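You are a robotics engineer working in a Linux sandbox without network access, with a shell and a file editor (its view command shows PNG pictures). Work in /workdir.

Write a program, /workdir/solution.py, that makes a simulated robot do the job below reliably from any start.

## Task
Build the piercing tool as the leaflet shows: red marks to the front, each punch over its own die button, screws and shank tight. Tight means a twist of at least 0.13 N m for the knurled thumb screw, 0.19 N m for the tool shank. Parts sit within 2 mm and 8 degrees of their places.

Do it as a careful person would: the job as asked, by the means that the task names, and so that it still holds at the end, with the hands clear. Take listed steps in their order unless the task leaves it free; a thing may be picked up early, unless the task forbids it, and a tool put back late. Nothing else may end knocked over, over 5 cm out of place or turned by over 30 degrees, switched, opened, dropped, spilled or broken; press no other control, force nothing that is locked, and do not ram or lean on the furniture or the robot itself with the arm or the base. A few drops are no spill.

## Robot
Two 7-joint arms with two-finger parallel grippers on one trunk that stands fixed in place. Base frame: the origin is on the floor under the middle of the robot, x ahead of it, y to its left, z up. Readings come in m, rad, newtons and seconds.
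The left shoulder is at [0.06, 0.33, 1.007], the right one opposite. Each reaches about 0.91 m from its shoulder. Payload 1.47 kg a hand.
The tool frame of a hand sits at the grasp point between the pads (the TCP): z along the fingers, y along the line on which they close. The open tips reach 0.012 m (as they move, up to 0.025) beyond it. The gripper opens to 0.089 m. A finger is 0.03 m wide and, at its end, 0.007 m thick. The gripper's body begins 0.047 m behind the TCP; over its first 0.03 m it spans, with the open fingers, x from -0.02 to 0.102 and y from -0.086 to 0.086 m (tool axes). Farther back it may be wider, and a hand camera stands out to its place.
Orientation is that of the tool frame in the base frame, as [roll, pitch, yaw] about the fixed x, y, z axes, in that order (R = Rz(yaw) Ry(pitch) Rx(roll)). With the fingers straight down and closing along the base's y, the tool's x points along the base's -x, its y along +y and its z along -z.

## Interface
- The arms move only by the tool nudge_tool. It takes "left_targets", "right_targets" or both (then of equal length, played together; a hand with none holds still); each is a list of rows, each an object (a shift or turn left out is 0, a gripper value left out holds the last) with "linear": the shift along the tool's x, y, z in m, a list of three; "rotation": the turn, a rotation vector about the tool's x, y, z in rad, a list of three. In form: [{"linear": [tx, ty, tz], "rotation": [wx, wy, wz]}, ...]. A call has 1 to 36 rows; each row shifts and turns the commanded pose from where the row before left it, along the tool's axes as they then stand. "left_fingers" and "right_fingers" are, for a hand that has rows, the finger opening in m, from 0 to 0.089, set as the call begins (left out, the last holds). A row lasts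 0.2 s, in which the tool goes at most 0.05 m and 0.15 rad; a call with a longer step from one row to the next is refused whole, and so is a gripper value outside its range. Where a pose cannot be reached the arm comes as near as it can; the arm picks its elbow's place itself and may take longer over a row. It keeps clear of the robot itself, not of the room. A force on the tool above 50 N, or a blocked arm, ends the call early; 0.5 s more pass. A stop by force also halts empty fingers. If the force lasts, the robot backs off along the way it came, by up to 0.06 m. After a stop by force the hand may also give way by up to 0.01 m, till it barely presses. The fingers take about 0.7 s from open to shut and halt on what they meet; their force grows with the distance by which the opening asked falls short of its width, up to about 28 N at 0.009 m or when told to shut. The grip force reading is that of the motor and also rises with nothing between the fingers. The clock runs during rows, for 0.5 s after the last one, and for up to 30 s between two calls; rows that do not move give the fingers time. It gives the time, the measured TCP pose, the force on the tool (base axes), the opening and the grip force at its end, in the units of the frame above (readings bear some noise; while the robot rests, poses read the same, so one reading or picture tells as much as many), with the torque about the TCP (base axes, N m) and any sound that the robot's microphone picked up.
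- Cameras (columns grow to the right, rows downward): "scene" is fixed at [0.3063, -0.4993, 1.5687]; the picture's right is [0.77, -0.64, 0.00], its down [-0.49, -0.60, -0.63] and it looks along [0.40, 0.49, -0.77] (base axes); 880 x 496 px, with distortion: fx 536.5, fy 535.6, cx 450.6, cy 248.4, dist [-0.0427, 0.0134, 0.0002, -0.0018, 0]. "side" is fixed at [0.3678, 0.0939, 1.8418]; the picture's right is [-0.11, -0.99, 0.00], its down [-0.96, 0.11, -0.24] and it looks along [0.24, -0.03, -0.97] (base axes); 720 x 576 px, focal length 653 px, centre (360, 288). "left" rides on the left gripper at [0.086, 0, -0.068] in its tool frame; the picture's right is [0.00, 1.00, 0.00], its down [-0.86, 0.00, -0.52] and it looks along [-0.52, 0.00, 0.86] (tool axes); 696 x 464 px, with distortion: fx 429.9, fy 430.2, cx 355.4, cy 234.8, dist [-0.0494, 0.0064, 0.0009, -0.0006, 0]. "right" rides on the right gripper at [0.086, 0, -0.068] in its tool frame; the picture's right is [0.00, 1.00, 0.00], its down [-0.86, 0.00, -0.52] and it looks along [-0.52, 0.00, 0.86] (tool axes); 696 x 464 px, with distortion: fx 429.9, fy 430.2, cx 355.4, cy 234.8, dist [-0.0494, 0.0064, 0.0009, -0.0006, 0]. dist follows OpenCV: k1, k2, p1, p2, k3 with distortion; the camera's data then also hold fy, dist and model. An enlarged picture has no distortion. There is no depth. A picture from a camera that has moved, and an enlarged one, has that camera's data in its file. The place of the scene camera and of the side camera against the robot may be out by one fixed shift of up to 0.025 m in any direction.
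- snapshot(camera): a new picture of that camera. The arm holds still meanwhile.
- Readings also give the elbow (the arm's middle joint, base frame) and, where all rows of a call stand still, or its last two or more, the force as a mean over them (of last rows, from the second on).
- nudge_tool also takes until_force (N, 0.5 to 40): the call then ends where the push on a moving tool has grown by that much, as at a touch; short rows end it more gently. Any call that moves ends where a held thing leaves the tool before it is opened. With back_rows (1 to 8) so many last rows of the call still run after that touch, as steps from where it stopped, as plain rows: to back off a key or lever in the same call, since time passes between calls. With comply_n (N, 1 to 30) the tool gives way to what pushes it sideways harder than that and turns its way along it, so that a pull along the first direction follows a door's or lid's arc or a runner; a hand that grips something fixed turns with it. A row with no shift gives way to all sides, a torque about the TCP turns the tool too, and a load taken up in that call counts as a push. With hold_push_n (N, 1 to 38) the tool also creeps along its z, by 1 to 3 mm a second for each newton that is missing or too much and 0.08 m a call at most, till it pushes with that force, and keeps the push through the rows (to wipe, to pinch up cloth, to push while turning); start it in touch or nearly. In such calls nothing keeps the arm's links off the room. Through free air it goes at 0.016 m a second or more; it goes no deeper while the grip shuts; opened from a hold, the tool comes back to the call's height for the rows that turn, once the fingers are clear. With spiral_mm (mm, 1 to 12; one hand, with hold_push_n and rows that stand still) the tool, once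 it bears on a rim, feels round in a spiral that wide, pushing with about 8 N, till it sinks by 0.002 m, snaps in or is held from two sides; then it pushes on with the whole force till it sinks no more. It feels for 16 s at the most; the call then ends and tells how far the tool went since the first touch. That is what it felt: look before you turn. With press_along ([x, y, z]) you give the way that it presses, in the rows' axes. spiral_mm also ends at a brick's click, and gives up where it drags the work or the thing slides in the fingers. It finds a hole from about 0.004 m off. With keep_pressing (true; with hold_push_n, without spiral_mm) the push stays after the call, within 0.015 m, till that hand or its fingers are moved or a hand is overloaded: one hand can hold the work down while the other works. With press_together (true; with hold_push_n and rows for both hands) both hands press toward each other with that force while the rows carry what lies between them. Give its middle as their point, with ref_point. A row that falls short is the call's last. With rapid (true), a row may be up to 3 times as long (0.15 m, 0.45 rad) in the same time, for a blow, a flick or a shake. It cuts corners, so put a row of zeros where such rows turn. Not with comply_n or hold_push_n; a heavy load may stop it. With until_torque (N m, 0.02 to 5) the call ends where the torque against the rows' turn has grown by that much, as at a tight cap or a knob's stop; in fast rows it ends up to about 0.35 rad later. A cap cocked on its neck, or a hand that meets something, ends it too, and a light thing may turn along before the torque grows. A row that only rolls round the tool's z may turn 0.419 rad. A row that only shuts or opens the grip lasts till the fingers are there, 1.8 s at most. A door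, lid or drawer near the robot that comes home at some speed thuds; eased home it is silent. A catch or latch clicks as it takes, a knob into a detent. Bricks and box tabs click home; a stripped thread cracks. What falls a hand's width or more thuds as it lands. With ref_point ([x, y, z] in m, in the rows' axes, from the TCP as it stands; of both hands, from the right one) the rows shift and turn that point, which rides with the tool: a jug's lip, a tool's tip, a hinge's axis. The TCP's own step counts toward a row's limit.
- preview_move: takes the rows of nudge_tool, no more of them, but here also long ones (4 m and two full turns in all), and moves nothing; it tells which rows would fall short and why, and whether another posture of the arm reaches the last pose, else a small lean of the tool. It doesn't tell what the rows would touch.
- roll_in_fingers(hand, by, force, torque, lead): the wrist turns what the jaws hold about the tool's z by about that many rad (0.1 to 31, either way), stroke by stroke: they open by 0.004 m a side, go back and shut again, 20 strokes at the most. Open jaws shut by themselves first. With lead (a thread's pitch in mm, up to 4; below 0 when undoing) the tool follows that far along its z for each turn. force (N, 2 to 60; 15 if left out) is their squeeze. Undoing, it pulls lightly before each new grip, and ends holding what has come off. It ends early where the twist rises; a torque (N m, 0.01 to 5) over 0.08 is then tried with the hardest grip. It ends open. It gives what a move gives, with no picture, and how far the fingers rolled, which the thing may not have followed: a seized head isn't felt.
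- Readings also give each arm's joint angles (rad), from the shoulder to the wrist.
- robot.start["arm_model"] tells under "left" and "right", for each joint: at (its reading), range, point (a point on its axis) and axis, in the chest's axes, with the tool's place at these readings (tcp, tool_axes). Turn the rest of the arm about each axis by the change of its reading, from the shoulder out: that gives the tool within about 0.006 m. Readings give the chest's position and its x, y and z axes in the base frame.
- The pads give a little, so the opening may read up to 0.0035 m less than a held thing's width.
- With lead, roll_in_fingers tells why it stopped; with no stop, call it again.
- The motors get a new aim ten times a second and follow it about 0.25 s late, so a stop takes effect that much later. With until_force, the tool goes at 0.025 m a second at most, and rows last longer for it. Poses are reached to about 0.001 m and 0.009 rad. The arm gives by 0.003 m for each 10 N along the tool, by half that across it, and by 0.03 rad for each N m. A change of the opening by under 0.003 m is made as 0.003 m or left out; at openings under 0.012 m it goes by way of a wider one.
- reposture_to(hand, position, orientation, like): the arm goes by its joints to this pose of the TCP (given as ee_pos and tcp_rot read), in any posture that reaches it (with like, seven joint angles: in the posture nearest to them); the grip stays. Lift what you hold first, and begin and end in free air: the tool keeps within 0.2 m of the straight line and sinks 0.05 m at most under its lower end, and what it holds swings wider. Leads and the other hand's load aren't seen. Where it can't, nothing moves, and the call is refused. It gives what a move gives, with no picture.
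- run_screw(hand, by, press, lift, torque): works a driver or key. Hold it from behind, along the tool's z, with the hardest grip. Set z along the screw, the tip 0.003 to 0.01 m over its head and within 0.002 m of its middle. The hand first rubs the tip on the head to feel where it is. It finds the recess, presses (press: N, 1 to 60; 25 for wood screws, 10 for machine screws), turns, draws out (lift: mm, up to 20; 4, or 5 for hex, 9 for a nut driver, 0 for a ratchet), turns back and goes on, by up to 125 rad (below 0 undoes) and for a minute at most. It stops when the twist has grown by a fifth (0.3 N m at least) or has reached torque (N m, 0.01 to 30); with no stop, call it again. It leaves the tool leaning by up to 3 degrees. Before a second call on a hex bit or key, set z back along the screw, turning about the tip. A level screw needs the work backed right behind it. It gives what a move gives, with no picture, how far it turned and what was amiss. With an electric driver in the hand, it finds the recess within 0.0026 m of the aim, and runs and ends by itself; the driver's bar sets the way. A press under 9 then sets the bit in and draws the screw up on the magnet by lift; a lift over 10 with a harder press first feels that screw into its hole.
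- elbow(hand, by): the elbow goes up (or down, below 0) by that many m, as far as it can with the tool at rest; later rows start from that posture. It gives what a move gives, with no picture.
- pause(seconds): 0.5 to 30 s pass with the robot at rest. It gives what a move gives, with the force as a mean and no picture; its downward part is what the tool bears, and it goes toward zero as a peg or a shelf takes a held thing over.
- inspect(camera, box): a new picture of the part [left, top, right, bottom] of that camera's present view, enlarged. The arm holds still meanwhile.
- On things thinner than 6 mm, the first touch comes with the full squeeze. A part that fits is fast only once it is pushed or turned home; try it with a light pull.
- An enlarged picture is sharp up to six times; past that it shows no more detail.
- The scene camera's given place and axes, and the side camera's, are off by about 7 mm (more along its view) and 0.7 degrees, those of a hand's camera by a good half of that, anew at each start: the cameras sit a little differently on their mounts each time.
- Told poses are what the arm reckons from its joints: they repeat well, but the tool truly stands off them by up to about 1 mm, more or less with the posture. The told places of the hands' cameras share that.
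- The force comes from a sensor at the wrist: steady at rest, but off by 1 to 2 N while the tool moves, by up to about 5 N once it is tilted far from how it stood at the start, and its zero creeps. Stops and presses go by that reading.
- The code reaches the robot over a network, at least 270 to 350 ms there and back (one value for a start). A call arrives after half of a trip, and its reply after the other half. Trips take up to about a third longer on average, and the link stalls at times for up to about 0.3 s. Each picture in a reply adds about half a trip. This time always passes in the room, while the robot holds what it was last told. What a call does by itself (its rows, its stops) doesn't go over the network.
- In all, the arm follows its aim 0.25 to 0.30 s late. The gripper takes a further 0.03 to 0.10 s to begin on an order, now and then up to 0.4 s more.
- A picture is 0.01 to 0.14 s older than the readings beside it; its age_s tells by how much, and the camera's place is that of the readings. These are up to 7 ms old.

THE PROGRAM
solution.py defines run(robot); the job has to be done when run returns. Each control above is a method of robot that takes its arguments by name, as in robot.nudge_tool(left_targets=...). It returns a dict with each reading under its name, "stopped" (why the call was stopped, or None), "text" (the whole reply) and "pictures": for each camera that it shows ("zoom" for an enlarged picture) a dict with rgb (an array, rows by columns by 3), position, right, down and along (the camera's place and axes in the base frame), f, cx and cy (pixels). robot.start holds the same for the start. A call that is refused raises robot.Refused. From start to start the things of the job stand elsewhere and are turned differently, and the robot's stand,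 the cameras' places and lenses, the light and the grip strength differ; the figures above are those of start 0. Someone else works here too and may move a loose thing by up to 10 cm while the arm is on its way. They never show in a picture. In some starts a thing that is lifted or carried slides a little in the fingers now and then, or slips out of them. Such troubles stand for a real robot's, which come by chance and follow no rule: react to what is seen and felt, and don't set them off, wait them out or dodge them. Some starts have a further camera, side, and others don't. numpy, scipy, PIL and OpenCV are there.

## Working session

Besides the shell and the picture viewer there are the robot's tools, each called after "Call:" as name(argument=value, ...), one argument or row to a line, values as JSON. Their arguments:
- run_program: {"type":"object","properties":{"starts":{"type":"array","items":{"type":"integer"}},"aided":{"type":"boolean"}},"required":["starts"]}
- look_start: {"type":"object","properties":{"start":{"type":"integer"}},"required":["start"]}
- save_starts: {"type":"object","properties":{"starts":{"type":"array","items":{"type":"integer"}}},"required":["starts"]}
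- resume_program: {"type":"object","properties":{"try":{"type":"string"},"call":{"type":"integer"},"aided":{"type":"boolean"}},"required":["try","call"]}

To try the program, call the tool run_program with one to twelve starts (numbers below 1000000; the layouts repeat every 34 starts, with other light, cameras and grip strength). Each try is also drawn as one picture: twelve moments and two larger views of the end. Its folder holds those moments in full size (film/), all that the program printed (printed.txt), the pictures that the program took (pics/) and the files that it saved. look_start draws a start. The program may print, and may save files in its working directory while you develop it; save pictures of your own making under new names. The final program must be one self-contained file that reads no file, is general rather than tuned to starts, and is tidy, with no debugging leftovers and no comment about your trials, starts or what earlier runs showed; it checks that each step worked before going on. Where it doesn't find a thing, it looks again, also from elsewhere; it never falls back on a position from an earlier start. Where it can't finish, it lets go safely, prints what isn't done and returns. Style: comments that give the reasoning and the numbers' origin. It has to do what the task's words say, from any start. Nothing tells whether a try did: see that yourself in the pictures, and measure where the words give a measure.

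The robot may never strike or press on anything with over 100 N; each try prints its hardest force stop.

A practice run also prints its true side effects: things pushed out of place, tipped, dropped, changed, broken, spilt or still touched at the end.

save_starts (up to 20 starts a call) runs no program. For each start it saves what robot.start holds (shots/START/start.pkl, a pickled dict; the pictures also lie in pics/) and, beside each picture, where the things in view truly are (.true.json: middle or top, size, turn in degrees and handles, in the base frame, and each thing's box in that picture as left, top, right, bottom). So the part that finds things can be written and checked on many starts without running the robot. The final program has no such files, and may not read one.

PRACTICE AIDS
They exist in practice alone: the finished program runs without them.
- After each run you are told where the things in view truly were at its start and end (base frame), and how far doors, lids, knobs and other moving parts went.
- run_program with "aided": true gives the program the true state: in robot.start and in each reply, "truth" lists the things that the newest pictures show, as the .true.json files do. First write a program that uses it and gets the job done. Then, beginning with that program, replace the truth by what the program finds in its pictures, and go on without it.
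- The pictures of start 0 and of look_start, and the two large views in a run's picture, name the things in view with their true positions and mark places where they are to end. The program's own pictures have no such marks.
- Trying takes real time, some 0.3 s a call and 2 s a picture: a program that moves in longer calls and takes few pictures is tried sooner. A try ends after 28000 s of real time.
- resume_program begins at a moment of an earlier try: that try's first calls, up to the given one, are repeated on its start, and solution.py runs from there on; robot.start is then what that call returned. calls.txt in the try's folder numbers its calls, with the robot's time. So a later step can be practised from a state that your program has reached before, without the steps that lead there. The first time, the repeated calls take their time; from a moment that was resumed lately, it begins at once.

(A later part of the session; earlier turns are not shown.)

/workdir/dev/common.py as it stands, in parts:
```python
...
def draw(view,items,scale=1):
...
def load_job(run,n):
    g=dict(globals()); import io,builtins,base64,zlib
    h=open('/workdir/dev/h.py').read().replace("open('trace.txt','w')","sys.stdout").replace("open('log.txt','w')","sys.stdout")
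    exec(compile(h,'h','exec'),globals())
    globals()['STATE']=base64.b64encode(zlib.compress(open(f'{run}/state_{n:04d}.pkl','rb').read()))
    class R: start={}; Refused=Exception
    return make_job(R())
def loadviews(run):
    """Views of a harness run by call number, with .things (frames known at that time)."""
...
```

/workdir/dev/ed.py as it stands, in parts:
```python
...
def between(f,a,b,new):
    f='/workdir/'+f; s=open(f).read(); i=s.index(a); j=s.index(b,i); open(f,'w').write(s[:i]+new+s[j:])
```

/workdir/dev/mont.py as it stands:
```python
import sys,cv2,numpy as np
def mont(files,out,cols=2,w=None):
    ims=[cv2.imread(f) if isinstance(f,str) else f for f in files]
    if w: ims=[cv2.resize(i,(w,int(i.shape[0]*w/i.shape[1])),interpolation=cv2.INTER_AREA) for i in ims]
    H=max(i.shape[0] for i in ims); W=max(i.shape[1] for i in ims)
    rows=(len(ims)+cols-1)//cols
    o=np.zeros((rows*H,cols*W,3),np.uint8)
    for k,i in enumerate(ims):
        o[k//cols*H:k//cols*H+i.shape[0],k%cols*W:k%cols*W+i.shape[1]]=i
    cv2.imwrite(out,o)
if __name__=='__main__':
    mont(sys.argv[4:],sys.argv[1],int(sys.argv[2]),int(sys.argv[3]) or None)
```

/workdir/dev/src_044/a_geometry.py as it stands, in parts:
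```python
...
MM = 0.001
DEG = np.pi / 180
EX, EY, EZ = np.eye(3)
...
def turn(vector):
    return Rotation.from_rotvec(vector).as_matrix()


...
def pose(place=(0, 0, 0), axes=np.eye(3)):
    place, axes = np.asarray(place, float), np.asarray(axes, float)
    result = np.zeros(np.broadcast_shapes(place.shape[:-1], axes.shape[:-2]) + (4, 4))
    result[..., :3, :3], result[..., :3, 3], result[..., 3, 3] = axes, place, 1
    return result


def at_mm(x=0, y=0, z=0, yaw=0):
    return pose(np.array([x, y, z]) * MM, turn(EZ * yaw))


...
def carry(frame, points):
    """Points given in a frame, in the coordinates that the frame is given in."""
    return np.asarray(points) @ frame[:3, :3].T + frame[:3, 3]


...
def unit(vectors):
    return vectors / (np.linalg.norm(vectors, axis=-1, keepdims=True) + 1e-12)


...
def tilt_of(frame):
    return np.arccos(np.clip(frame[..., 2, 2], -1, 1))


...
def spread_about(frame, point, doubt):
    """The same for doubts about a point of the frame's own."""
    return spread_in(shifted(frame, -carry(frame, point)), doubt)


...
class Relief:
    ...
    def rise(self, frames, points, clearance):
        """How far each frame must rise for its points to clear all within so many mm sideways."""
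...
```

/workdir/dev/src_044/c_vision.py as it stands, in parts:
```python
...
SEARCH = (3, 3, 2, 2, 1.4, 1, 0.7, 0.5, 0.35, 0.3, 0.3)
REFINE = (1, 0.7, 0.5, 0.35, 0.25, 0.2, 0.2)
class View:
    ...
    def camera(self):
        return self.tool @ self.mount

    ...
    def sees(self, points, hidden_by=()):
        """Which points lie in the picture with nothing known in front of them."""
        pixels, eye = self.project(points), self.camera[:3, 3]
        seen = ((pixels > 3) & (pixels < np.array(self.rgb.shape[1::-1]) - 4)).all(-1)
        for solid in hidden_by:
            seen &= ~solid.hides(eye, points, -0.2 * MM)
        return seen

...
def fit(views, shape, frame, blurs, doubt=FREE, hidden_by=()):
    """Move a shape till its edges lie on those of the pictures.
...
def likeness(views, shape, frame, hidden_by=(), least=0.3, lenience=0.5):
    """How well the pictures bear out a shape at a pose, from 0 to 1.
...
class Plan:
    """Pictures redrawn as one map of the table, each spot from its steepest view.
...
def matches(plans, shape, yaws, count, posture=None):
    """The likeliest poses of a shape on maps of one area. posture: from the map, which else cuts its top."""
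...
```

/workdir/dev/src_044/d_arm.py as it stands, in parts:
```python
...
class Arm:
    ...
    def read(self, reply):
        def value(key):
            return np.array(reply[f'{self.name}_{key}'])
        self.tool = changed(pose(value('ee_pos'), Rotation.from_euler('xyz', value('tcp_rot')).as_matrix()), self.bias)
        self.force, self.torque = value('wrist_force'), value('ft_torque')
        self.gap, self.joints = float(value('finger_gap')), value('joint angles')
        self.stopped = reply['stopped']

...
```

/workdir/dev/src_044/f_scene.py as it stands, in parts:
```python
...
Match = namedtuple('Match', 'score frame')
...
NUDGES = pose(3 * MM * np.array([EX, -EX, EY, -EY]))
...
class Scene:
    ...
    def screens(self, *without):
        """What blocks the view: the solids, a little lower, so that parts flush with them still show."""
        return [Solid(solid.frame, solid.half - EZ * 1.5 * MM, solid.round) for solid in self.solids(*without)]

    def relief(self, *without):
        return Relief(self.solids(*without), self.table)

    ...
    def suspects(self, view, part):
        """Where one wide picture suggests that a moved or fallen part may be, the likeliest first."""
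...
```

```bash
cd /workdir && cat dev/common.py dev/m44.py dev/ed.py; ls runs | tail -20; awk '$1>=462&&$1<=560' runs/043_start5/log.txt | grep -v "wide\|guide" | cut -c1-200
```

```text
import sys,glob,pickle,json,os,time
src=''.join(open(f).read() for f in sorted(glob.glob('/workdir/src/[a-z]_*.py')))
exec(compile(src,'solution_src','exec'))
sys.path.insert(0,'/workdir/dev')
from mont import mont
np.set_printoptions(precision=3,suppress=True,linewidth=160)
def campose(p):
    u,_,vt=np.linalg.svd(np.stack([p['right'],p['down'],p['along']],1)); return pose(p['position'],u@vt)
def draw(view,items,scale=1):
    im=view.rgb[...,::-1].astype(np.uint8).copy()
    if scale!=1: im=cv2.resize(im,None,fx=scale,fy=scale,interpolation=cv2.INTER_CUBIC)
    for it in items:
        shape,frame=it[:2]; hid=it[2] if len(it)>2 else ()
        pts,ac,f,w,_=measure_edges(view,shape,frame,0.4*MM,list(hid)+(view.fingers if shape is not PADS else []))
        if len(pts)==0: continue
        for p,ww in zip(view.project(pts),w):
            q=((p+0.5)*scale-0.5)*16
            cv2.circle(im,(int(q[0]),int(q[1])),14,(0,int(255*min(1,ww*2)),int(255*max(0,1-ww*2))),-1,cv2.LINE_AA,4)
    return im
def loadpics(run):
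    out=[]
    for f in sorted(glob.glob(run+'/pics/*.png')):
        p=json.load(open(f[:-4]+'.json')); p['rgb']=cv2.imread(f)[...,::-1].copy(); p['file']=os.path.basename(f); out.append(p)
    return out
def asview(d):
    v=View.__new__(View); v.__dict__.update(d); return v
def rectify(v,frame,xr,yr,ppm=4,grid=10,gamma=1):
    xs=np.arange(xr[0],xr[1],1/ppm); ys=np.arange(yr[1],yr[0],-1/ppm)
    X,Y=np.meshgrid(xs,ys); P=carry(frame,np.stack([X,Y,0*X],-1)*MM)
    im=(255*(sample(v.rgb,v.project(P))/255)**gamma)[...,::-1].astype(np.uint8).copy(); o=im.copy()
    for x in range(int(np.ceil(xr[0]/grid))*grid,int(xr[1]),grid):
        u=int((x-xr[0])*ppm); cv2.line(o,(u,0),(u,9999),(0,255,255) if x else (0,0,255),1)
    for y in range(int(np.ceil(yr[0]/grid))*grid,int(yr[1]),grid):
        u=int((yr[1]-y)*ppm); cv2.line(o,(0,u),(9999,u),(0,255,255) if y else (0,0,255),1)
    im=cv2.addWeighted(im,0.78,o,0.22,0)
    for x in range(int(np.ceil(xr[0]/grid/2))*grid*2,int(xr[1]),2*grid): cv2.putText(im,str(x),(int((x-xr[0])*ppm),12),0,0.4,(0,0,255),1)
    for y in range(int(np.ceil(yr[0]/grid/2))*grid*2,int(yr[1]),2*grid): cv2.putText(im,str(y),(0,int((yr[1]-y)*ppm)),0,0.4,(0,0,255),1)
    return im
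def loadlog(run):
    log,truth=pickle.load(open(run+'/log.pkl','rb')); out=[]; mounts={}
    for name,tag,d in log:
        v=asview(d); v.rgb=v.rgb.astype(np.float32); v.tone=np.log(cv2.GaussianBlur(v.rgb,(0,0),0.8)+25); v.fingers=[q.moved(v.tool) for q in finger_solids(v.gap)]
        v.told=v.mount.copy(); v.mount=mounts.setdefault(name,v.mount.copy()); v.arm=name; v.tag=tag; out.append(v)
    return out,truth
def fs(f): return '%s yaw %.2f tilt %.2f'%(np.round(f[:3,3]*1e3,1),yaw_of(f)/DEG,tilt_of(f)/DEG)
def ds(a,b):
    d=inverse(a)@b; return '%s %s'%(np.round(d[:3,3]*1e3,2),np.round(turn_vector(d[:3,:3])/DEG,2))
def load_job(run,n):
    g=dict(globals()); import io,builtins,base64,zlib
    h=open('/workdir/dev/h.py').read().replace("open('trace.txt','w')","sys.stdout").replace("open('log.txt','w')","sys.stdout")
    exec(compile(h,'h','exec'),globals())
    globals()['STATE']=base64.b64encode(zlib.compress(open(f'{run}/state_{n:04d}.pkl','rb').read()))
    class R: start={}; Refused=Exception
    return make_job(R())
def loadviews(run):
    """Views of a harness run by call number, with .things (frames known at that time)."""
    vs=pickle.load(open(run+'/views.pkl','rb')); files=sorted(glob.glob(run+'/pics/*.png'),key=lambda f:int(os.path.basename(f).split('_')[0]))
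    files=[f for f in files if not os.path.basename(f).startswith('000')][-len(vs):]
    class L(dict):
        def __getitem__(s,n):
            d,f=dict.__getitem__(s,n); p=json.load(open(f[:-4]+'.json')); p['rgb']=cv2.imread(f)[...,::-1].copy()
            v=View(p,d['tool'],d['mount'],d['gap']); v.things=d['things']; v.arm=d['arm']; assert abs(v.focal[0]-d['focal'][0])<1,(f,n); return v
    return L({d['n']:(d,f) for d,f in zip(vs,files)})
def survey_views(run):
    """(first views, {arm: (wide, close)}) of a survey, with trimmed tool poses and the told mounts."""
    V=loadviews(run); ns=sorted(V); vs=[V[n] for n in ns]; raw=[dict.__getitem__(V,n)[0] for n in ns]
    st=pickle.load(open(sorted(glob.glob(run+'/state_*.pkl'))[0],'rb')); arms={a['name']:a for a in st['arms']}
    first=[v for v in vs if v.things['base'] is None]; out={}; k=len(first)
    for name,nw in (('right',len(MAP_SPOTS['right'])),('left',len(MAP_SPOTS['left']))):
        mine=vs[k:k+nw+4]; mount=mine[0].mount.copy()
        for v,d in zip(mine,raw[k:]):
            v.tool=v.tool@d['told']@inverse(arms[name]['told_mount']); v.mount=mount
        out[name]=(mine[:nw],mine[nw:]); k+=nw+4
    return first,out
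exec(open('/workdir/dev/m41.py').read())
start=int(sys.argv[1]); others=np.array(list(SPOTS[start].values()))*MM
for key,sc,part,f,w,zooms in cases(start):
    t=time.time(); S=list(islice(sc.suspects(w,part),12)); t1=time.time()-t
    hit=[i for i,g in enumerate(S) if miss(part,f,g)[0]<20]
    if not hit: print(key,'not suspected'); continue
    false=sum(np.linalg.norm(others-carry(g,part.shape.middle),axis=1).min()>0.03 for g in S[:hit[0]])
    m1=sc.identify(zooms[2:],part,S[hit[0]]); m2=sc.identify(zooms,part,m1.frame)
    print('%-7s rank %d (false %d) of %d'%(key,hit[0],false,len(S)),'%.2f %.2f'%(m1.score,m2.score),np.round(miss(part,f,m1.frame),1),np.round(miss(part,f,m2.frame),1),'%.0f %.0fs'%(t1,time.time()-t),flush=True)
    cv2.imwrite('v/z%d_%s.png'%(start,key),draw(zooms[2],[(part.shape,m2.frame,sc.screens(part))]))
def sub(f,a,b,n=1):
    f='/workdir/'+f; s=open(f).read(); assert s.count(a)>=1,(f,a); open(f,'w').write(s.replace(a,b,n))
def between(f,a,b,new):
    f='/workdir/'+f; s=open(f).read(); i=s.index(a); j=s.index(b,i); open(f,'w').write(s[:i]+new+s[j:])
033_start1
034_start1
035_start4
036_start0
036_start9
037_start10
037_start11
037_start15
037_start5
037_start6
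037_start7
037_start8
037_start9
038_start35
038_start41
039_start35
040_start41
041_start3
042_start3
043_start5
462 placed [ 0.29 -0.01 -0.42] [-0.    0.01 -1.08] 0.88 [np.float64(0.71)]
462 RESULT oblong die button True 1
462 triangular die button  4.1 l az50 l40 at [ 5  6 16] w17 d8.3 spare 81 130 tw 26 21 to [711 -13 767] y-0
465 seen [ 1.61  0.14 -0.  ] [-0.04  0.02 -0.06] 0.94
468 seen [-0.08 -0.01  0.01] [-0.02  0.01 -0.22] 0.94
469 down [ 0.38 -0.04 -0.38] [-0.17  0.04  0.07] [ 0.1 -0.7  0.2] None
470 shut [-0.1 -0.6 -0.1] 0.0181
474 held [ 0.03  0.24 -0.12] [-0.28  0.25  0.  ] 0.83
476 DROP at 2 7 [706.5  -8.1 842.3] yaw -40.36 tilt 139.53
477 TROUBLE triangular die button it slipped out of the fingers
483 suspect 0.71 [ 650.9 -227.8  775.8] yaw 24.73 tilt 179.34
484 suspect 0.65 [721.7 -14.4 788.6] yaw -29.37 tilt 91.86
485 suspect 0.63 [716.7 -14.2 792.7] yaw -103.65 tilt 179.57
486 suspect 0.48 [711.5  68.9 792.8] yaw 94.70 tilt 179.18
487 suspect 0.56 [712.4 -14.5 806.9] yaw 2.20 tilt 0.01
488 suspect 0.42 [740.3  43.4 769. ] yaw 5.44 tilt 87.60
495 sure 0.01 [ 650.5 -227.6  775.6] yaw 26.43 tilt 179.20
495 sure 0.01 [ 650.5 -227.6  775.6] yaw 26.43 tilt 179.20
495 sure 0.01 [ 650.5 -227.6  775.6] yaw 26.43 tilt 179.20
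501 sure 0.54 [711.  -12.3 780. ] yaw -177.72 tilt 0.93
501 sure 0.54 [711.  -12.3 780. ] yaw -177.72 tilt 0.93
501 sure 0.54 [711.  -12.3 780. ] yaw -177.72 tilt 0.93
504 suspect 0.59 [711.2 -20.7 788.3] yaw 57.83 tilt 89.84
505 suspect 0.16 [725.2 104.3 761. ] yaw 168.20 tilt 0.10
506 suspect 0.38 [710.7  70.5 792.9] yaw 94.50 tilt 178.99
507 suspect 0.25 [723.9 104.2 760.9] yaw -82.87 tilt 0.17
513 sure 0.56 [711.1 -12.6 779.8] yaw 71.92 tilt 1.05
513 sure 0.56 [711.1 -12.6 779.8] yaw 71.92 tilt 1.05
513 sure 0.56 [711.1 -12.6 779.8] yaw 71.92 tilt 1.05
513 found 0.56 [711.1 -12.6 780.2] yaw 71.92 tilt 1.05
513   truth [([712.0, -13.0, 784.0], 77.0, 38)] mid [710.9 -12.6 786.7] [ 0.02 -0.01  1.  ]
513 triangular die button  14.4 l az-130 l45 at [-5 -6 17] w17 d0.0 spare 123 148 tw 50 86 to [561 -60 739] y120
516 seen [-0.74 -0.96  0.04] [ 0.   -0.   -0.11] 0.47
519 seen [-0.37 -0.08  0.07] [ 0.   -0.   -0.01] 0.47
520 down [-0.1  -0.06  0.01] [-0.1   0.    0.23] [ 0.4 -0.6 -0.6] None
521 shut [-2.9  0.7  7.4] 0.0
521 TROUBLE triangular die button the fingers did not close on it as they should
526 suspect 0.79 [711.6   8.  779.5] yaw -93.09 tilt 1.12
533 sure 0.47 [712.1 -13.5 779.9] yaw 95.01 tilt 0.72
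533 sure 0.47 [712.1 -13.5 779.9] yaw 95.01 tilt 0.72
533 sure 0.47 [712.1 -13.5 779.9] yaw 95.01 tilt 0.72
536 suspect 0.56 [711.5   7.4 779.5] yaw -95.32 tilt 0.24
537 suspect 0.43 [717.4  68.5 788.2] yaw -86.51 tilt 89.86
538 suspect 0.41 [711.6 -14.9 780.3] yaw 66.63 tilt 1.07
539 suspect 0.21 [725.5 -54.9 769.6] yaw 2.47 tilt 90.07
540 suspect 0.39 [753.6  75.2 769.3] yaw -90.09 tilt 94.31
541 suspect 0.45 [739.9  38.1 769.5] yaw -96.58 tilt 89.23
547 sure 0.47 [712.  -13.4 780.1] yaw 92.72 tilt 0.83
547 sure 0.47 [712.  -13.4 780.1] yaw 92.72 tilt 0.83
547 sure 0.47 [712.  -13.4 780.1] yaw 92.72 tilt 0.83
553 sure 0.31 [739.5   3.5 769.1] yaw 90.91 tilt 91.35
553 sure 0.31 [739.5   3.5 769.1] yaw 90.91 tilt 91.35
553 sure 0.31 [739.5   3.5 769.1] yaw 90.91 tilt 91.35
556 suspect 0.56 [711.7  -4.9 788.2] yaw -1.12 tilt 90.97
557 suspect 0.45 [620.1 170.4 773.8] yaw -10.52 tilt 89.04
```

```bash
cd /workdir && cat > dev/m60.py <<'E'
exec(open('/workdir/dev/common.py').read())
run='runs/043_start5'; job=load_job(run,462); sc=job.scene; V=loadviews(run); part=sc.things['triangular die button']
def askew(self,views,part,suspect):
    middle=carry(suspect,part.shape.middle); guesses=[]
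    hidden=self.screens(part)
    for lift in (-8*MM,0,8*MM):
        plans=[Plan([v],middle[2]+lift,None,hidden,middle[:2]) for v in views]
        for tilt in (25,45,65,115,135,155):
            guesses+=matches(plans,part.shape,np.arange(0,360,12),2,pose(axes=turn(tilt*DEG*EY))@pose(-part.shape.middle))
    def rate(guesses,blurs):
        out=[]
        for g in guesses:
            f=fit(views,part.shape,g,blurs,spread_about(g,part.shape.middle,(5*MM,)*3+(0.2,)*3),hidden).frame
            out.append(Match(likeness(views,part.shape,f,hidden,lenience=0.15),f))
        return sorted(out,key=lambda m:-m.score)
    r=rate(guesses,SEARCH[4:])
    r2=rate([m.frame@at_mm(yaw=a*DEG) for m in r[:3] for a in range(0,360,30)],REFINE)
    return r,r2
for ns in ((497,499,501),(509,511,513),(529,531,533)):
    ns=[n for n in sorted(V) if n<=ns[-1]][-3:]
    views=[V[n] for n in ns]
    for n,f in views[0].things.items(): sc.things[n].frame=f
    s=pose([0.711,-0.0125,0.780]); t=time.time()
    r,r2=askew(sc,views,part,s)
    print(ns,time.time()-t)
    for m in r[:4]+r2[:4]: print('  %.2f'%m.score,np.round(carry(m.frame,part.shape.middle)*1e3,1),m.frame[:3,2],'%.0f'%(tilt_of(m.frame)/DEG),'rise %.1f'%(sc.relief(part).rise(m.frame,part.shape.skin,0)*1e3))
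    for n,v in zip(ns,views): cv2.imwrite('v/t%d.png'%n,draw(v,[(part.shape,r2[0].frame,sc.screens(part))]))
E
rm -f v/t*.png; OMP_NUM_THREADS=1 python3 dev/m60.py; python3 dev/mont.py v/m.png 3 460 v/t*.png
```

```text
[497, 499, 501] 9.814637899398804
  0.72 [712.3 -11.3 781. ] [ 0.64 -0.08  0.76] 41 rise 8.4
  0.67 [712.1 -11.7 782.8] [ 0.67 -0.21  0.71] 44 rise 6.8
  0.66 [712.3 -11.8 783.8] [ 0.4  -0.19  0.9 ] 26 rise 5.1
  0.66 [712.5 -11.4 781.6] [ 0.46 -0.14  0.88] 28 rise 7.4
  0.85 [712.3 -11.6 782. ] [ 0.61 -0.05  0.79] 38 rise 7.6
  0.85 [712.3 -11.6 782. ] [ 0.61 -0.07  0.79] 38 rise 7.6
  0.82 [712.3 -11.6 782. ] [ 0.61 -0.1   0.78] 38 rise 7.7
  0.82 [712.3 -11.6 781.9] [ 0.68 -0.02  0.73] 43 rise 7.8
[509, 511, 513] 9.913724660873413
  0.72 [712.2 -11.4 781.5] [ 0.64 -0.04  0.77] 40 rise 8.1
  0.72 [712.3 -11.3 781.4] [ 0.52 -0.12  0.84] 32 rise 7.7
  0.70 [712.2 -11.8 782.9] [ 0.48 -0.12  0.87] 30 rise 6.3
  0.67 [712.3 -11.5 781. ] [ 0.64 -0.21  0.74] 42 rise 8.5
  0.88 [712.  -11.6 781.9] [ 0.6  -0.05  0.8 ] 37 rise 7.7
  0.88 [712.  -11.6 781.8] [ 0.6  -0.06  0.8 ] 37 rise 7.7
  0.88 [712.  -11.6 781.8] [ 0.6  -0.06  0.8 ] 37 rise 7.7
  0.88 [712.  -11.6 782. ] [ 0.6  -0.05  0.8 ] 37 rise 7.5
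[529, 531, 533] 9.898286819458008
  0.71 [712.9 -14.4 783.3] [ 0.63 -0.06  0.77] 39 rise 6.2
  0.68 [713.3 -14.5 784.4] [-0.66  0.03 -0.75] 139 rise 6.3
  0.66 [712.8 -14.4 783.6] [ 0.44 -0.05  0.89] 27 rise 5.3
  0.65 [712.8 -14.7 780.9] [ 0.69 -0.07  0.72] 44 rise 8.6
  0.85 [712.7 -14.8 782.6] [0.61 0.   0.8 ] 37 rise 6.9
  0.85 [712.7 -14.8 782.4] [0.59 0.02 0.81] 36 rise 7.0
  0.79 [712.7 -14.7 782.6] [0.61 0.01 0.8 ] 37 rise 7.0
  0.78 [712.7 -14.7 782.4] [0.58 0.03 0.82] 35 rise 7.1
```

View /workdir/v/m.png

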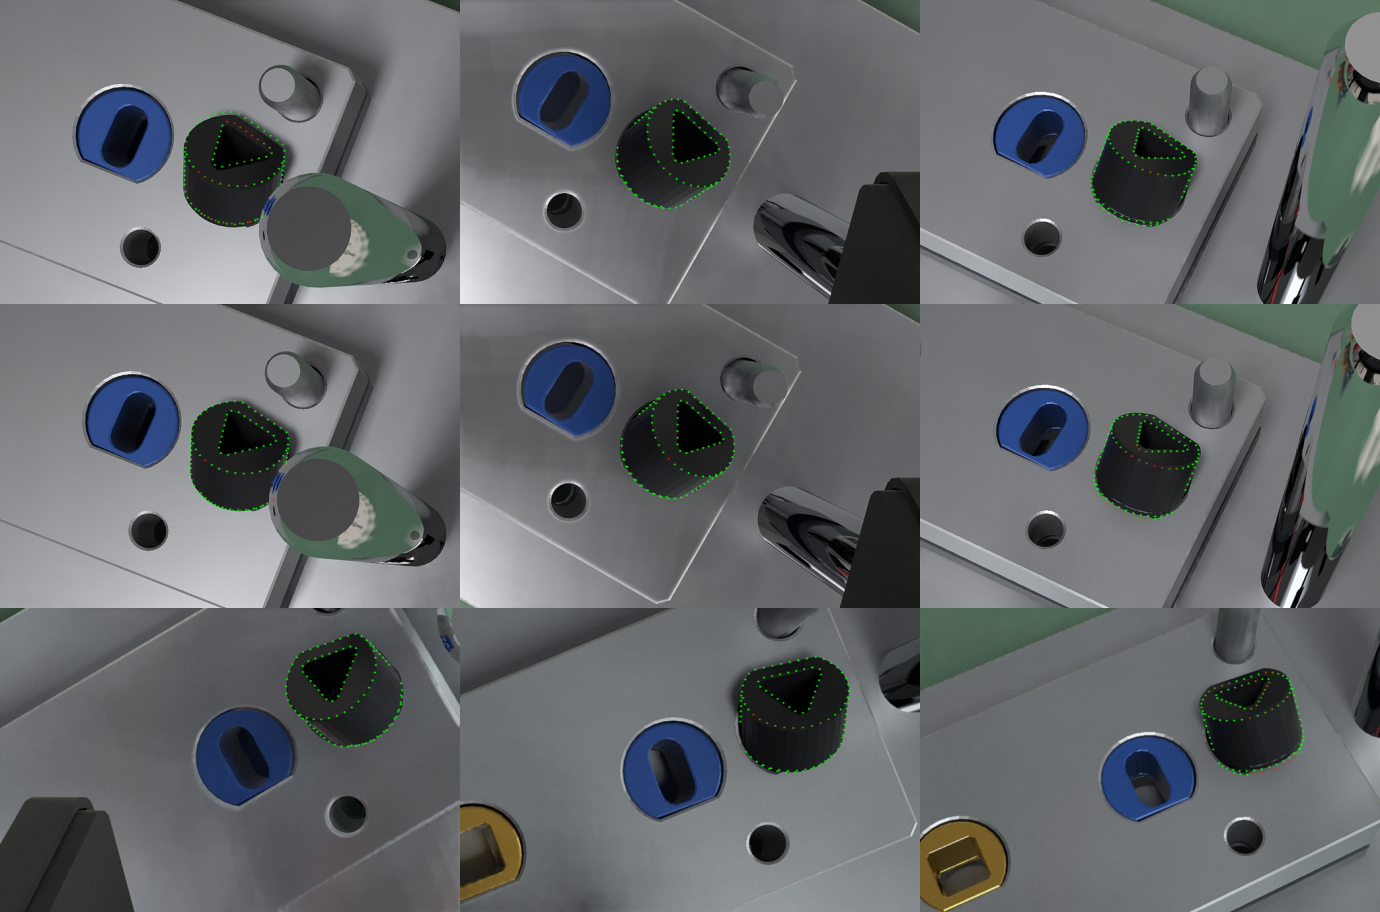

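```bash
cd /workdir && grep -h -A1 " found " runs/043_start5/log.txt runs/042_start3/log.txt runs/041_start3/log.txt | grep -v "^--" | grep "found\|truth" | cut -c1-210; OMP_NUM_THREADS=1 timeout 500 python3 dev/m44.py 35 & OMP_NUM_THREADS=1 timeout 500 python3 dev/m44.py 41 > /tmp/o41; wait; cat /tmp/o41
```

```text
62 found 0.69 [ 727.3 -190.5  745.1] yaw -116.28 tilt 0.00
62   truth [([705.0, -237.0, 769.0], -117.0, 0)] mid [ 727.3 -190.5  768.6] [ 0. -0.  1.]
128 found 0.55 [ 729.1 -220.8  767.1] yaw 17.84 tilt 90.00
128   truth [([722.0, -200.0, 768.0], -162.0, 90)] mid [ 721.7 -198.5  767.1] [-0.31  0.95 -0.  ]
219 found 0.62 [711.4  50.  780.2] yaw -92.46 tilt 0.85
219   truth [([754.0, 98.0, 768.0], -137.0, 0)] mid [711.7  49.8 786.7] [-0.   -0.01  1.  ]
242 found 0.71 [753.6  98.1 761.1] yaw -140.27 tilt 1.05
242   truth [([754.0, 98.0, 768.0], -137.0, 0)] mid [753.9  97.9 767.6] [ 0.02 -0.01  1.  ]
312 found 0.76 [ 602.7 -182.   763.2] yaw -120.62 tilt 0.75
312   truth [([604.0, -184.0, 770.0], -122.0, 0)] mid [ 603.1 -182.1  769.7] [0.01 0.01 1.  ]
363 found 0.8 [576.8  -9.9 747.7] yaw 165.16 tilt 90.11
363   truth [([575.0, -16.0, 748.0], -15.0, 90)] mid [575.1 -16.2 747.4] [-0.26 -0.97 -0.  ]
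388 found 0.83 [570.8 -16.6 747.3] yaw 11.86 tilt 90.89
388   truth [([572.0, -24.0, 748.0], 11.0, 90)] mid [572.2 -23.  747.5] [ 0.21 -0.98 -0.02]
412 found 0.81 [576.9  -5.1 747.2] yaw -47.89 tilt 90.35
412   truth [([572.0, -11.0, 748.0], -48.0, 90)] mid [572.   -9.5 747.4] [-0.74 -0.67 -0.01]
435 found 0.74 [ 560.7 -358.2  739.2] yaw -122.34 tilt 0.55
435   truth [([561.0, -360.0, 746.0], -124.0, 0)] mid [ 561.1 -358.4  745.7] [ 0.01 -0.    1.  ]
513 found 0.56 [711.1 -12.6 780.2] yaw 71.92 tilt 1.05
513   truth [([712.0, -13.0, 784.0], 77.0, 38)] mid [710.9 -12.6 786.7] [ 0.02 -0.01  1.  ]
571 found 0.47 [712.1 -13.5 780.1] yaw 95.01 tilt 0.72
571   truth [([712.0, -14.0, 784.0], 80.0, 36)] mid [711.8 -13.5 786.6] [0.01 0.01 1.  ]
651 found 0.45 [711.7  71.6 780.2] yaw -90.02 tilt 1.01
651   truth [([712.0, -14.0, 784.0], 77.0, 38)] mid [712.   71.5 786.7] [ 0.01 -0.02  1.  ]
721 found 0.43 [711.  -14.  767.3] yaw -90.07 tilt 0.00
721   truth [([712.0, -14.0, 784.0], 77.0, 38)] mid [711.3 -14.  773.8] [0. 0. 1.]
779 found 0.44 [711.3 -14.  767.4] yaw -90.07 tilt 0.00
779   truth [([712.0, -14.0, 784.0], 77.0, 38)] mid [711.6 -14.  773.9] [0. 0. 1.]
837 found 0.45 [711.  -14.  767.4] yaw -90.07 tilt 0.00
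837   truth [([712.0, -14.0, 784.0], 77.0, 38)] mid [711.3 -14.  773.9] [0. 0. 1.]
893 found 0.43 [711.2 -13.6 767.1] yaw -90.07 tilt 0.00
893   truth [([712.0, -14.0, 784.0], 77.0, 38)] mid [711.5 -13.6 773.6] [0. 0. 1.]
947 found 0.69 [889.7  43.3 748.4] yaw -131.07 tilt 90.15
947   truth [] mid [887.   69.2 748.3] [-0.1   0.99 -0.  ]
961 found 0.7 [889.5  43.6 748.1] yaw 100.98 tilt 89.79
961   truth [] mid [886.8  69.4 748.2] [-0.1   0.99  0.  ]
527 found 0.66 [ 806.8 -115.7  748.8] yaw 47.58 tilt 90.24
542 found 0.63 [ 807.  -115.3  749.1] yaw 22.55 tilt 90.55
563 found 0.65 [ 806.5 -116.4  748.9] yaw -30.39 tilt 90.38
584 found 0.65 [ 806.6 -115.8  748.5] yaw 115.64 tilt 89.85
600 found 0.65 [ 806.7 -116.   748.8] yaw 38.23 tilt 90.20
612 found 0.62 [ 806.6 -116.4  748.9] yaw 24.38 tilt 90.37
628 found 0.65 [ 806.9 -115.4  749. ] yaw -2.25 tilt 90.45
63 found 0.63 [692.3  60.9 749.4] yaw -89.95 tilt 0.00
sq_b    rank 5 (false 2) of 7 0.70 0.79 [0.7 3.3] [0.9 0.4] 4 11s
ob_b    rank 0 (false 0) of 2 0.86 0.84 [1.1 3.7] [1.2 2.8] 4 11s
tr_b    rank 3 (false 0) of 7 0.88 0.81 [  0.5 178.2] [0.  0.1] 3 10s
spring  rank 3 (false 2) of 5 0.81 0.68 [3.3 4.2] [3.7 4.1] 4 5s
sq_p    rank 0 (false 0) of 11 0.79 0.77 [0.3 0. ] [0.5 0.2] 4 6s
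ob_p    rank 0 (false 0) of 2 0.80 0.81 [1.3 0.3] [0.3 0.5] 3 5s
tr_p    rank 0 (false 0) of 8 0.85 0.78 [0.3 1.9] [0.7 0.7] 4 7s
screw   rank 0 (false 0) of 8 0.69 0.67 [2.5 2.2] [2.3 1.3] 4 5s
shank   rank 7 (false 2) of 11 0.51 0.67 [1.5 1.1] [0.2 0.4] 4 5s
dowel   rank 1 (false 1) of 12 0.55 0.61 [1.2 0.8] [0.3 0.3] 4 5s
ro_b    rank 2 (false 0) of 12 0.82 0.79 [0.5 0.7] [0.1 0.5] 3 11s
sq_b    rank 2 (false 1) of 12 0.86 0.87 [0.9 0.9] [0.  0.3] 3 11s
ob_b    rank 0 (false 0) of 1 0.87 0.84 [0.5 0.7] [0.3 0.1] 3 10s
tr_b    rank 0 (false 0) of 8 0.84 0.82 [0.9 0.2] [0.4 1.1] 3 10s
ro_p    rank 0 (false 0) of 12 0.71 0.72 [1. 4.] [1.2 3.8] 4 5s
sq_p    rank 0 (false 0) of 12 0.85 0.81 [0.6 0.4] [0.  0.3] 4 5s
tr_p    rank 0 (false 0) of 8 0.79 0.76 [1.7 1.2] [0.8 0.5] 4 7s
screw   rank 0 (false 0) of 8 0.78 0.75 [0.6 0.7] [0.1 0.1] 4 5s
shank   rank 0 (false 0) of 10 0.83 0.79 [0.2 1.5] [0.  0.1] 4 5s
spring  rank 1 (false 1) of 2 0.49 0.57 [ 4.4 10.8] [ 1.4 12.8] 4 5s
```

```bash
cd /workdir && python3 - <<'E'
import re,glob
for f in sorted(glob.glob('runs/03[4-7]*/log.txt')+glob.glob('runs/04[13]*/log.txt')):
    cur=None
    for l in open(f):
        m=re.match(r'\d+ ([a-z ]+?)  ?[\d.]+ [lr] az.* d([\d.]+) ',l)
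        if m: cur=(m[1],float(m[2]))
        m=re.match(r'(\d+) went to \[(.*?)\]',l)
        if m and cur:
            z=float(m[2].split()[2])
            if z>cur[1]+1.5: print(f[5:-8],m[1],cur,z,l.split(']')[-1].strip()[:20])
E
```

```text
036_start0 298 ('stripper plate', 0.9) 12.72 stopped in row 9 (le
036_start0 337 ('left thumb screw', 0.0) 14.54 stopped in row 14 (r
036_start0 788 ('square punch', 17.5) 41.68 stopped in row 10 (r
036_start0 797 ('square punch', 17.5) 41.89 stopped in row 10 (r
041_start3 132 ('die plate', 0.0) 22.57 stopped in row 10 (l
041_start3 288 ('stripper plate', 0.0) 15.31 stopped in row 8 (le
041_start3 296 ('stripper plate', 0.0) 15.6 stopped in row 8 (le
041_start3 601 ('left die spring', 0.0) 99.19 stopped in row 8 (le
043_start5 919 ('stripper plate', 0.9) 4.29 None
```

```bash
cd /workdir && python3 - <<'E'
exec(open('dev/ed.py').read())
between('src/f_scene.py','    def rate(self','    def suspects(','''    def rate(self, views, part, guesses, blurs, leaning_=False):
        """Fit a part from each guess. Returns scores and poses, the best first.

        What floats, or is sunk in other things, scores less, unless the part is expected there.
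        So does what is partly out of the pictures, or where the part was felt for in vain.
        """
        relief, hidden, expected = self.relief(part), self.screens(part), np.array(self.expected(part))
        doubt = (8 * MM,) * 3 + (0.2,) * 3 if part.is_plate or leaning_ else (5 * MM, 5 * MM, 1.5 * MM, 0.05, 0.05, 0.2)
        rated = []
        for guess in guesses:
            frame = fit(views, part.shape, guess, blurs, spread_about(guess, part.shape.middle, doubt), hidden).frame
            rises = relief.rise(NUDGES @ frame, part.shape.skin, 0)
            amiss = abs(rises).min()
            if leaning_:
                # It may be in a hole, which the relief does not have; with more freedom, more is asked of it.
                amiss = max(-rises.max(), 0) + 4.5 * MM
            elif tilt_of(frame) < 15 * DEG and np.linalg.norm(expected[:, :3, 3] - frame[:3, 3], axis=1).min() < 4 * MM:
                amiss = 0
            score = likeness(views, part.shape, frame, hidden, lenience=0.5 if part.is_plate else 0.15)
            score *= min(1, 0.15 + np.mean([view.sees(carry(frame, part.shape.face)) for view in views]))
            ghosts = sum(np.linalg.norm(carry(frame, part.shape.middle) - spot) < 10 * MM for spot in part.ghosts)
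            rated.append(Match(score - np.clip(50 * amiss - 0.15, 0, 0.35) - 0.12 * ghosts, frame))
        return sorted(rated, key=lambda match: -match.score)

''')
s=open('src/f_scene.py').read()
s+='''
    def identify_leaning(self, views, part, suspect):
        """The same for a small part that leans on something or is jammed in a hole; this takes several views."""
        middle, guesses = carry(suspect, part.shape.middle), []
        for lift in (-8 * MM, 0, 8 * MM):
            plans = [Plan([view], middle[2] + lift, None, self.screens(part), middle[:2]) for view in views]
            for tilt in (15, 35, 55, 73, 107, 125, 145, 165)[:4 if part.reversible else 8]:
                posture = pose(axes=turn(tilt * DEG * EY)) @ pose(-part.shape.middle)
                guesses += matches(plans, part.shape, np.arange(0, 360, 10), 2, posture)
        guesses = [frame @ at_mm(yaw=roll * DEG) for _, frame in self.rate(views, part, guesses, SEARCH[4:], True)[:3]
                   for roll in np.arange(0, 360 / part.turns, 30)]
        return self.rate(views, part, guesses, REFINE, True)[0]
'''
open('src/f_scene.py','w').write(s)
E
cat dev/m41.py; cat > dev/m61.py <<'E'
exec(open('/workdir/dev/common.py').read())
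import re
run='runs/043_start5'; job=load_job(run,462); sc=job.scene; V=loadviews(run); cur=None; last=0
for l in open(run+'/log.txt'):
    m=re.match(r'(\d+) TROUBLE (.*?(?:pin|button|screw|plate)) ',l)
    if m: cur=sc.things[m[2]]
    m=re.match(r'(\d+) sure ([-\d.]+) \[(.*?)\]',l)
    if m and int(m[1])!=last:
        last=int(m[1])
        if last%2!=int(sys.argv[1]): continue
        ns=[n for n in sorted(V) if n<=last][-3:]; views=[V[n] for n in ns]
        for n,f in views[0].things.items(): sc.things[n].frame=f
        s=pose(np.array(m[3].split(),float)*MM); t=time.time()
        # the middle of the zoom is the suspect's middle
        A=[];B=[]
        for v in views:
            d=v.camera[:3,:3]@unit(np.r_[(np.array(v.rgb.shape[1::-1])/2-v.centre)/v.focal,1]); P=np.eye(3)-np.outer(d,d); A.append(P); B.append(P@v.camera[:3,3])
        mid=np.linalg.lstsq(np.vstack(A),np.concatenate(B),rcond=None)[0]; s=pose(mid-cur.shape.middle)
        r=sc.identify_leaning(views,cur,s)
        print(last,cur.name,'was',m[2],np.round(mid*1e3),'lean %.2f'%r.score,np.round(carry(r.frame,cur.shape.middle)*1e3,1),'%.0f'%(tilt_of(r.frame)/DEG),'%.0fs'%(time.time()-t),flush=True)
E
OMP_NUM_THREADS=1 timeout 560 python3 dev/m61.py 0 > /tmp/o0 & OMP_NUM_THREADS=1 timeout 560 python3 dev/m61.py 1 > /tmp/o1; wait; sort -n /tmp/o0 /tmp/o1
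```

```text
exec(open('/workdir/dev/common.py').read())
exec(open('/workdir/dev/e14.py').read().split('@guarded')[0])
NAME=dict(dowel='left dowel pin',spring='left die spring',screw='left thumb screw',shank='tool shank')
for k,kk in zip(('ro','sq','ob','tr'),STATIONS): NAME[k+'_b']=kk+' die button'; NAME[k+'_p']=kk+' punch'
def cases(start):
    run0='runs/038_start%d'%start; run=glob.glob('runs/0[34][90]_start%d'%start)[0]
    n=sorted(glob.glob(run0+'/state_*.pkl'))[-1][-8:-4]; job=load_job(run0,int(n)); sc=job.scene
    V=loadviews(run0); wide=[V[k] for k in sorted(V)[-6:]]; Z=loadviews(run); zs=sorted(Z); TR=pickle.load(open('dev/true%d.pkl'%start,'rb'))
    for i,(key,p) in enumerate(SPOTS[start].items()):
        part=sc.things[NAME[key]]; p=np.array(p)*MM; f=TR[key]
        if (start,key)==(35,'dowel'): continue
        if (start,key)==(35,'screw'): f=f@at_mm(z=-8)
        if (start,key)==(41,'spring'):
            f=at_mm(yaw=80*DEG)@part.posture(90); f=shifted(f,p+[1*MM,-4*MM,0]-carry(f,part.shape.middle))
            sc.things['right die spring'].frame=pose(np.array([775,-196,764])*MM)
        if len(sys.argv)>2 and not any(a in key for a in sys.argv[2:]): continue
        yield key,sc,part,f,min((wide[0],wide[2]),key=lambda v:np.linalg.norm(v.project(p)-[348,200])),[Z[k] for k in zs[3*i:3*i+3]]
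def miss(part,f,g):
    a=np.arccos(np.clip(f[:3,2]@g[:3,2],-1,1))/DEG
    if part.shape in(SPRING,DOWEL): a=min(a,180-a)
    return np.linalg.norm(carry(f,part.shape.middle)-carry(g,part.shape.middle))*1e3,a
62 left dowel pin was 0.69 [ 727. -189.  789.] lean 0.28 [ 727.3 -195.2  782.3] 16 5s
108 right dowel pin was 0.16 [712. -83. 783.] lean 0.07 [711.2 -86.5 770.5] 16 5s
122 right dowel pin was 0.5 [728. -17. 789.] lean 0.28 [719.1 -24.  775.8] 39 5s
128 right dowel pin was 0.55 [ 724. -197.  769.] lean 0.37 [ 705.1 -236.9  769. ] 18 5s
219 round die button was 0.62 [712.  50. 787.] lean 0.64 [711.7   9.5 783.8] 11 12s
242 round die button was 0.71 [754.  98. 770.] lean 0.53 [753.8  99.2 768.7] 13 12s
312 square die button was 0.76 [ 603. -181.  771.] lean 0.68 [ 603.  -182.1  768.8] 1 12s
363 oblong die button was 0.8 [576. -16. 749.] lean 0.63 [575.  -17.  748.1] 80 13s
388 oblong die button was 0.83 [572. -23. 749.] lean 0.64 [571.9 -22.2 746.2] 98 13s
412 oblong die button was 0.81 [572.  -9. 749.] lean 0.67 [572.4  -9.2 746.3] 95 13s
435 oblong die button was 0.74 [ 561. -358.  748.] lean 0.67 [ 561.1 -358.4  744.7] 1 13s
495 triangular die button was 0.01 [ 651. -228.  770.] lean 0.13 [ 660.5 -211.   763.5] 16 12s
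501 triangular die button was 0.54 [715. -12. 789.] lean 0.78 [712.3 -11.6 781.9] 37 12s
513 triangular die button was 0.56 [712. -13. 790.] lean 0.80 [712.  -11.6 781.9] 37 12s
533 triangular die button was 0.47 [712.   8. 789.] lean 0.77 [712.7 -14.8 782.5] 37 13s
547 triangular die button was 0.47 [712.   8. 789.] lean 0.80 [712.8 -14.7 782.5] 35 12s
553 triangular die button was 0.31 [747.  37. 771.] lean 0.19 [746.2   4.7 776.5] 91 12s
563 triangular die button was 0.45 [712. -11. 790.] lean 0.80 [712.8 -14.4 782.5] 37 13s
569 triangular die button was 0.22 [614. 172. 774.] lean 0.22 [600.2 146.  762.6] 49 12s
595 triangular die button was 0.0 [ 651. -227.  772.] lean 0.12 [ 659.8 -210.9  765.1] 70 12s
602 triangular die button was 0.45 [712.  68. 787.] lean 0.48 [713.1  70.2 776.8] 132 12s
614 triangular die button was 0.37 [712.   8. 788.] lean 0.78 [712.7 -14.4 782.6] 37 12s
620 triangular die button was 0.44 [712.  68. 787.] lean 0.47 [712.8  70.2 776.8] 132 12s
630 triangular die button was 0.29 [614. 172. 774.] lean 0.24 [602.4 142.8 768.5] 96 12s
637 triangular die button was 0.43 [712. -14. 777.] lean 0.82 [712.6 -14.6 782.8] 38 13s
651 triangular die button was 0.4 [712. -13. 775.] lean 0.81 [712.5 -12.5 782.4] 39 12s
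671 triangular die button was 0.28 [626. 211. 776.] lean 0.32 [621.5 216.3 765.1] 95 12s
677 triangular die button was 0.4 [712. -13. 776.] lean 0.80 [712.7 -14.6 782.7] 37 11s
686 triangular die button was 0.43 [711. -13. 776.] lean 0.80 [712.5 -14.5 782.4] 38 12s
700 triangular die button was 0.35 [712.   8. 789.] lean 0.81 [712.6 -14.4 782.5] 38 12s
706 triangular die button was 0.27 [747.  38. 772.] lean 0.27 [736.8  68.7 768.6] 107 12s
721 triangular die button was 0.39 [712. -13. 776.] lean 0.79 [712.5 -12.3 781.6] 37 11s
738 triangular die button was 0.24 [625. 207. 776.] lean 0.28 [621.2 216.1 766.7] 98 12s
749 triangular die button was 0.39 [713.   8. 789.] lean 0.80 [712.7 -14.4 782.2] 38 11s
759 triangular die button was 0.44 [712. -14. 778.] lean 0.82 [712.7 -14.5 782.9] 37 11s
765 triangular die button was 0.31 [617. 180. 775.] lean 0.35 [620.5 213.4 764.7] 56 11s
779 triangular die button was -0.02 [714. -50. 777.] lean 0.66 [713.1 -12.7 783.1] 140 10s
796 triangular die button was 0.27 [626. 206. 776.] lean 0.32 [621.4 216.4 764.5] 95 12s
809 triangular die button was 0.34 [712.   8. 788.] lean 0.78 [712.8 -14.4 782.5] 37 11s
815 triangular die button was 0.29 [747.  41. 772.] lean 0.28 [736.9  71.7 767.9] 107 11s
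824 triangular die button was 0.45 [711. -14. 777.] lean 0.79 [712.8 -14.3 782.7] 36 12s
837 triangular die button was 0.4 [712. -13. 775.] lean 0.82 [712.5 -12.4 782.1] 38 11s
857 triangular die button was 0.27 [626. 207. 776.] lean 0.30 [621.4 216.4 765.8] 96 11s
870 triangular die button was 0.38 [712.   8. 789.] lean 0.82 [712.7 -14.4 782.7] 38 12s
880 triangular die button was 0.43 [712. -14. 777.] lean 0.78 [712.6 -14.4 782.3] 38 11s
893 triangular die button was 0.41 [712. -13. 776.] lean 0.84 [712.5 -12.6 782.3] 38 11s
947 left thumb screw was 0.69 [884.  71. 751.] lean 0.58 [887.6  84.7 739.3] 13 9s
961 left thumb screw was 0.7 [884.  88. 782.] lean 0.43 [881.6  87.  772.8] 166 9s
```

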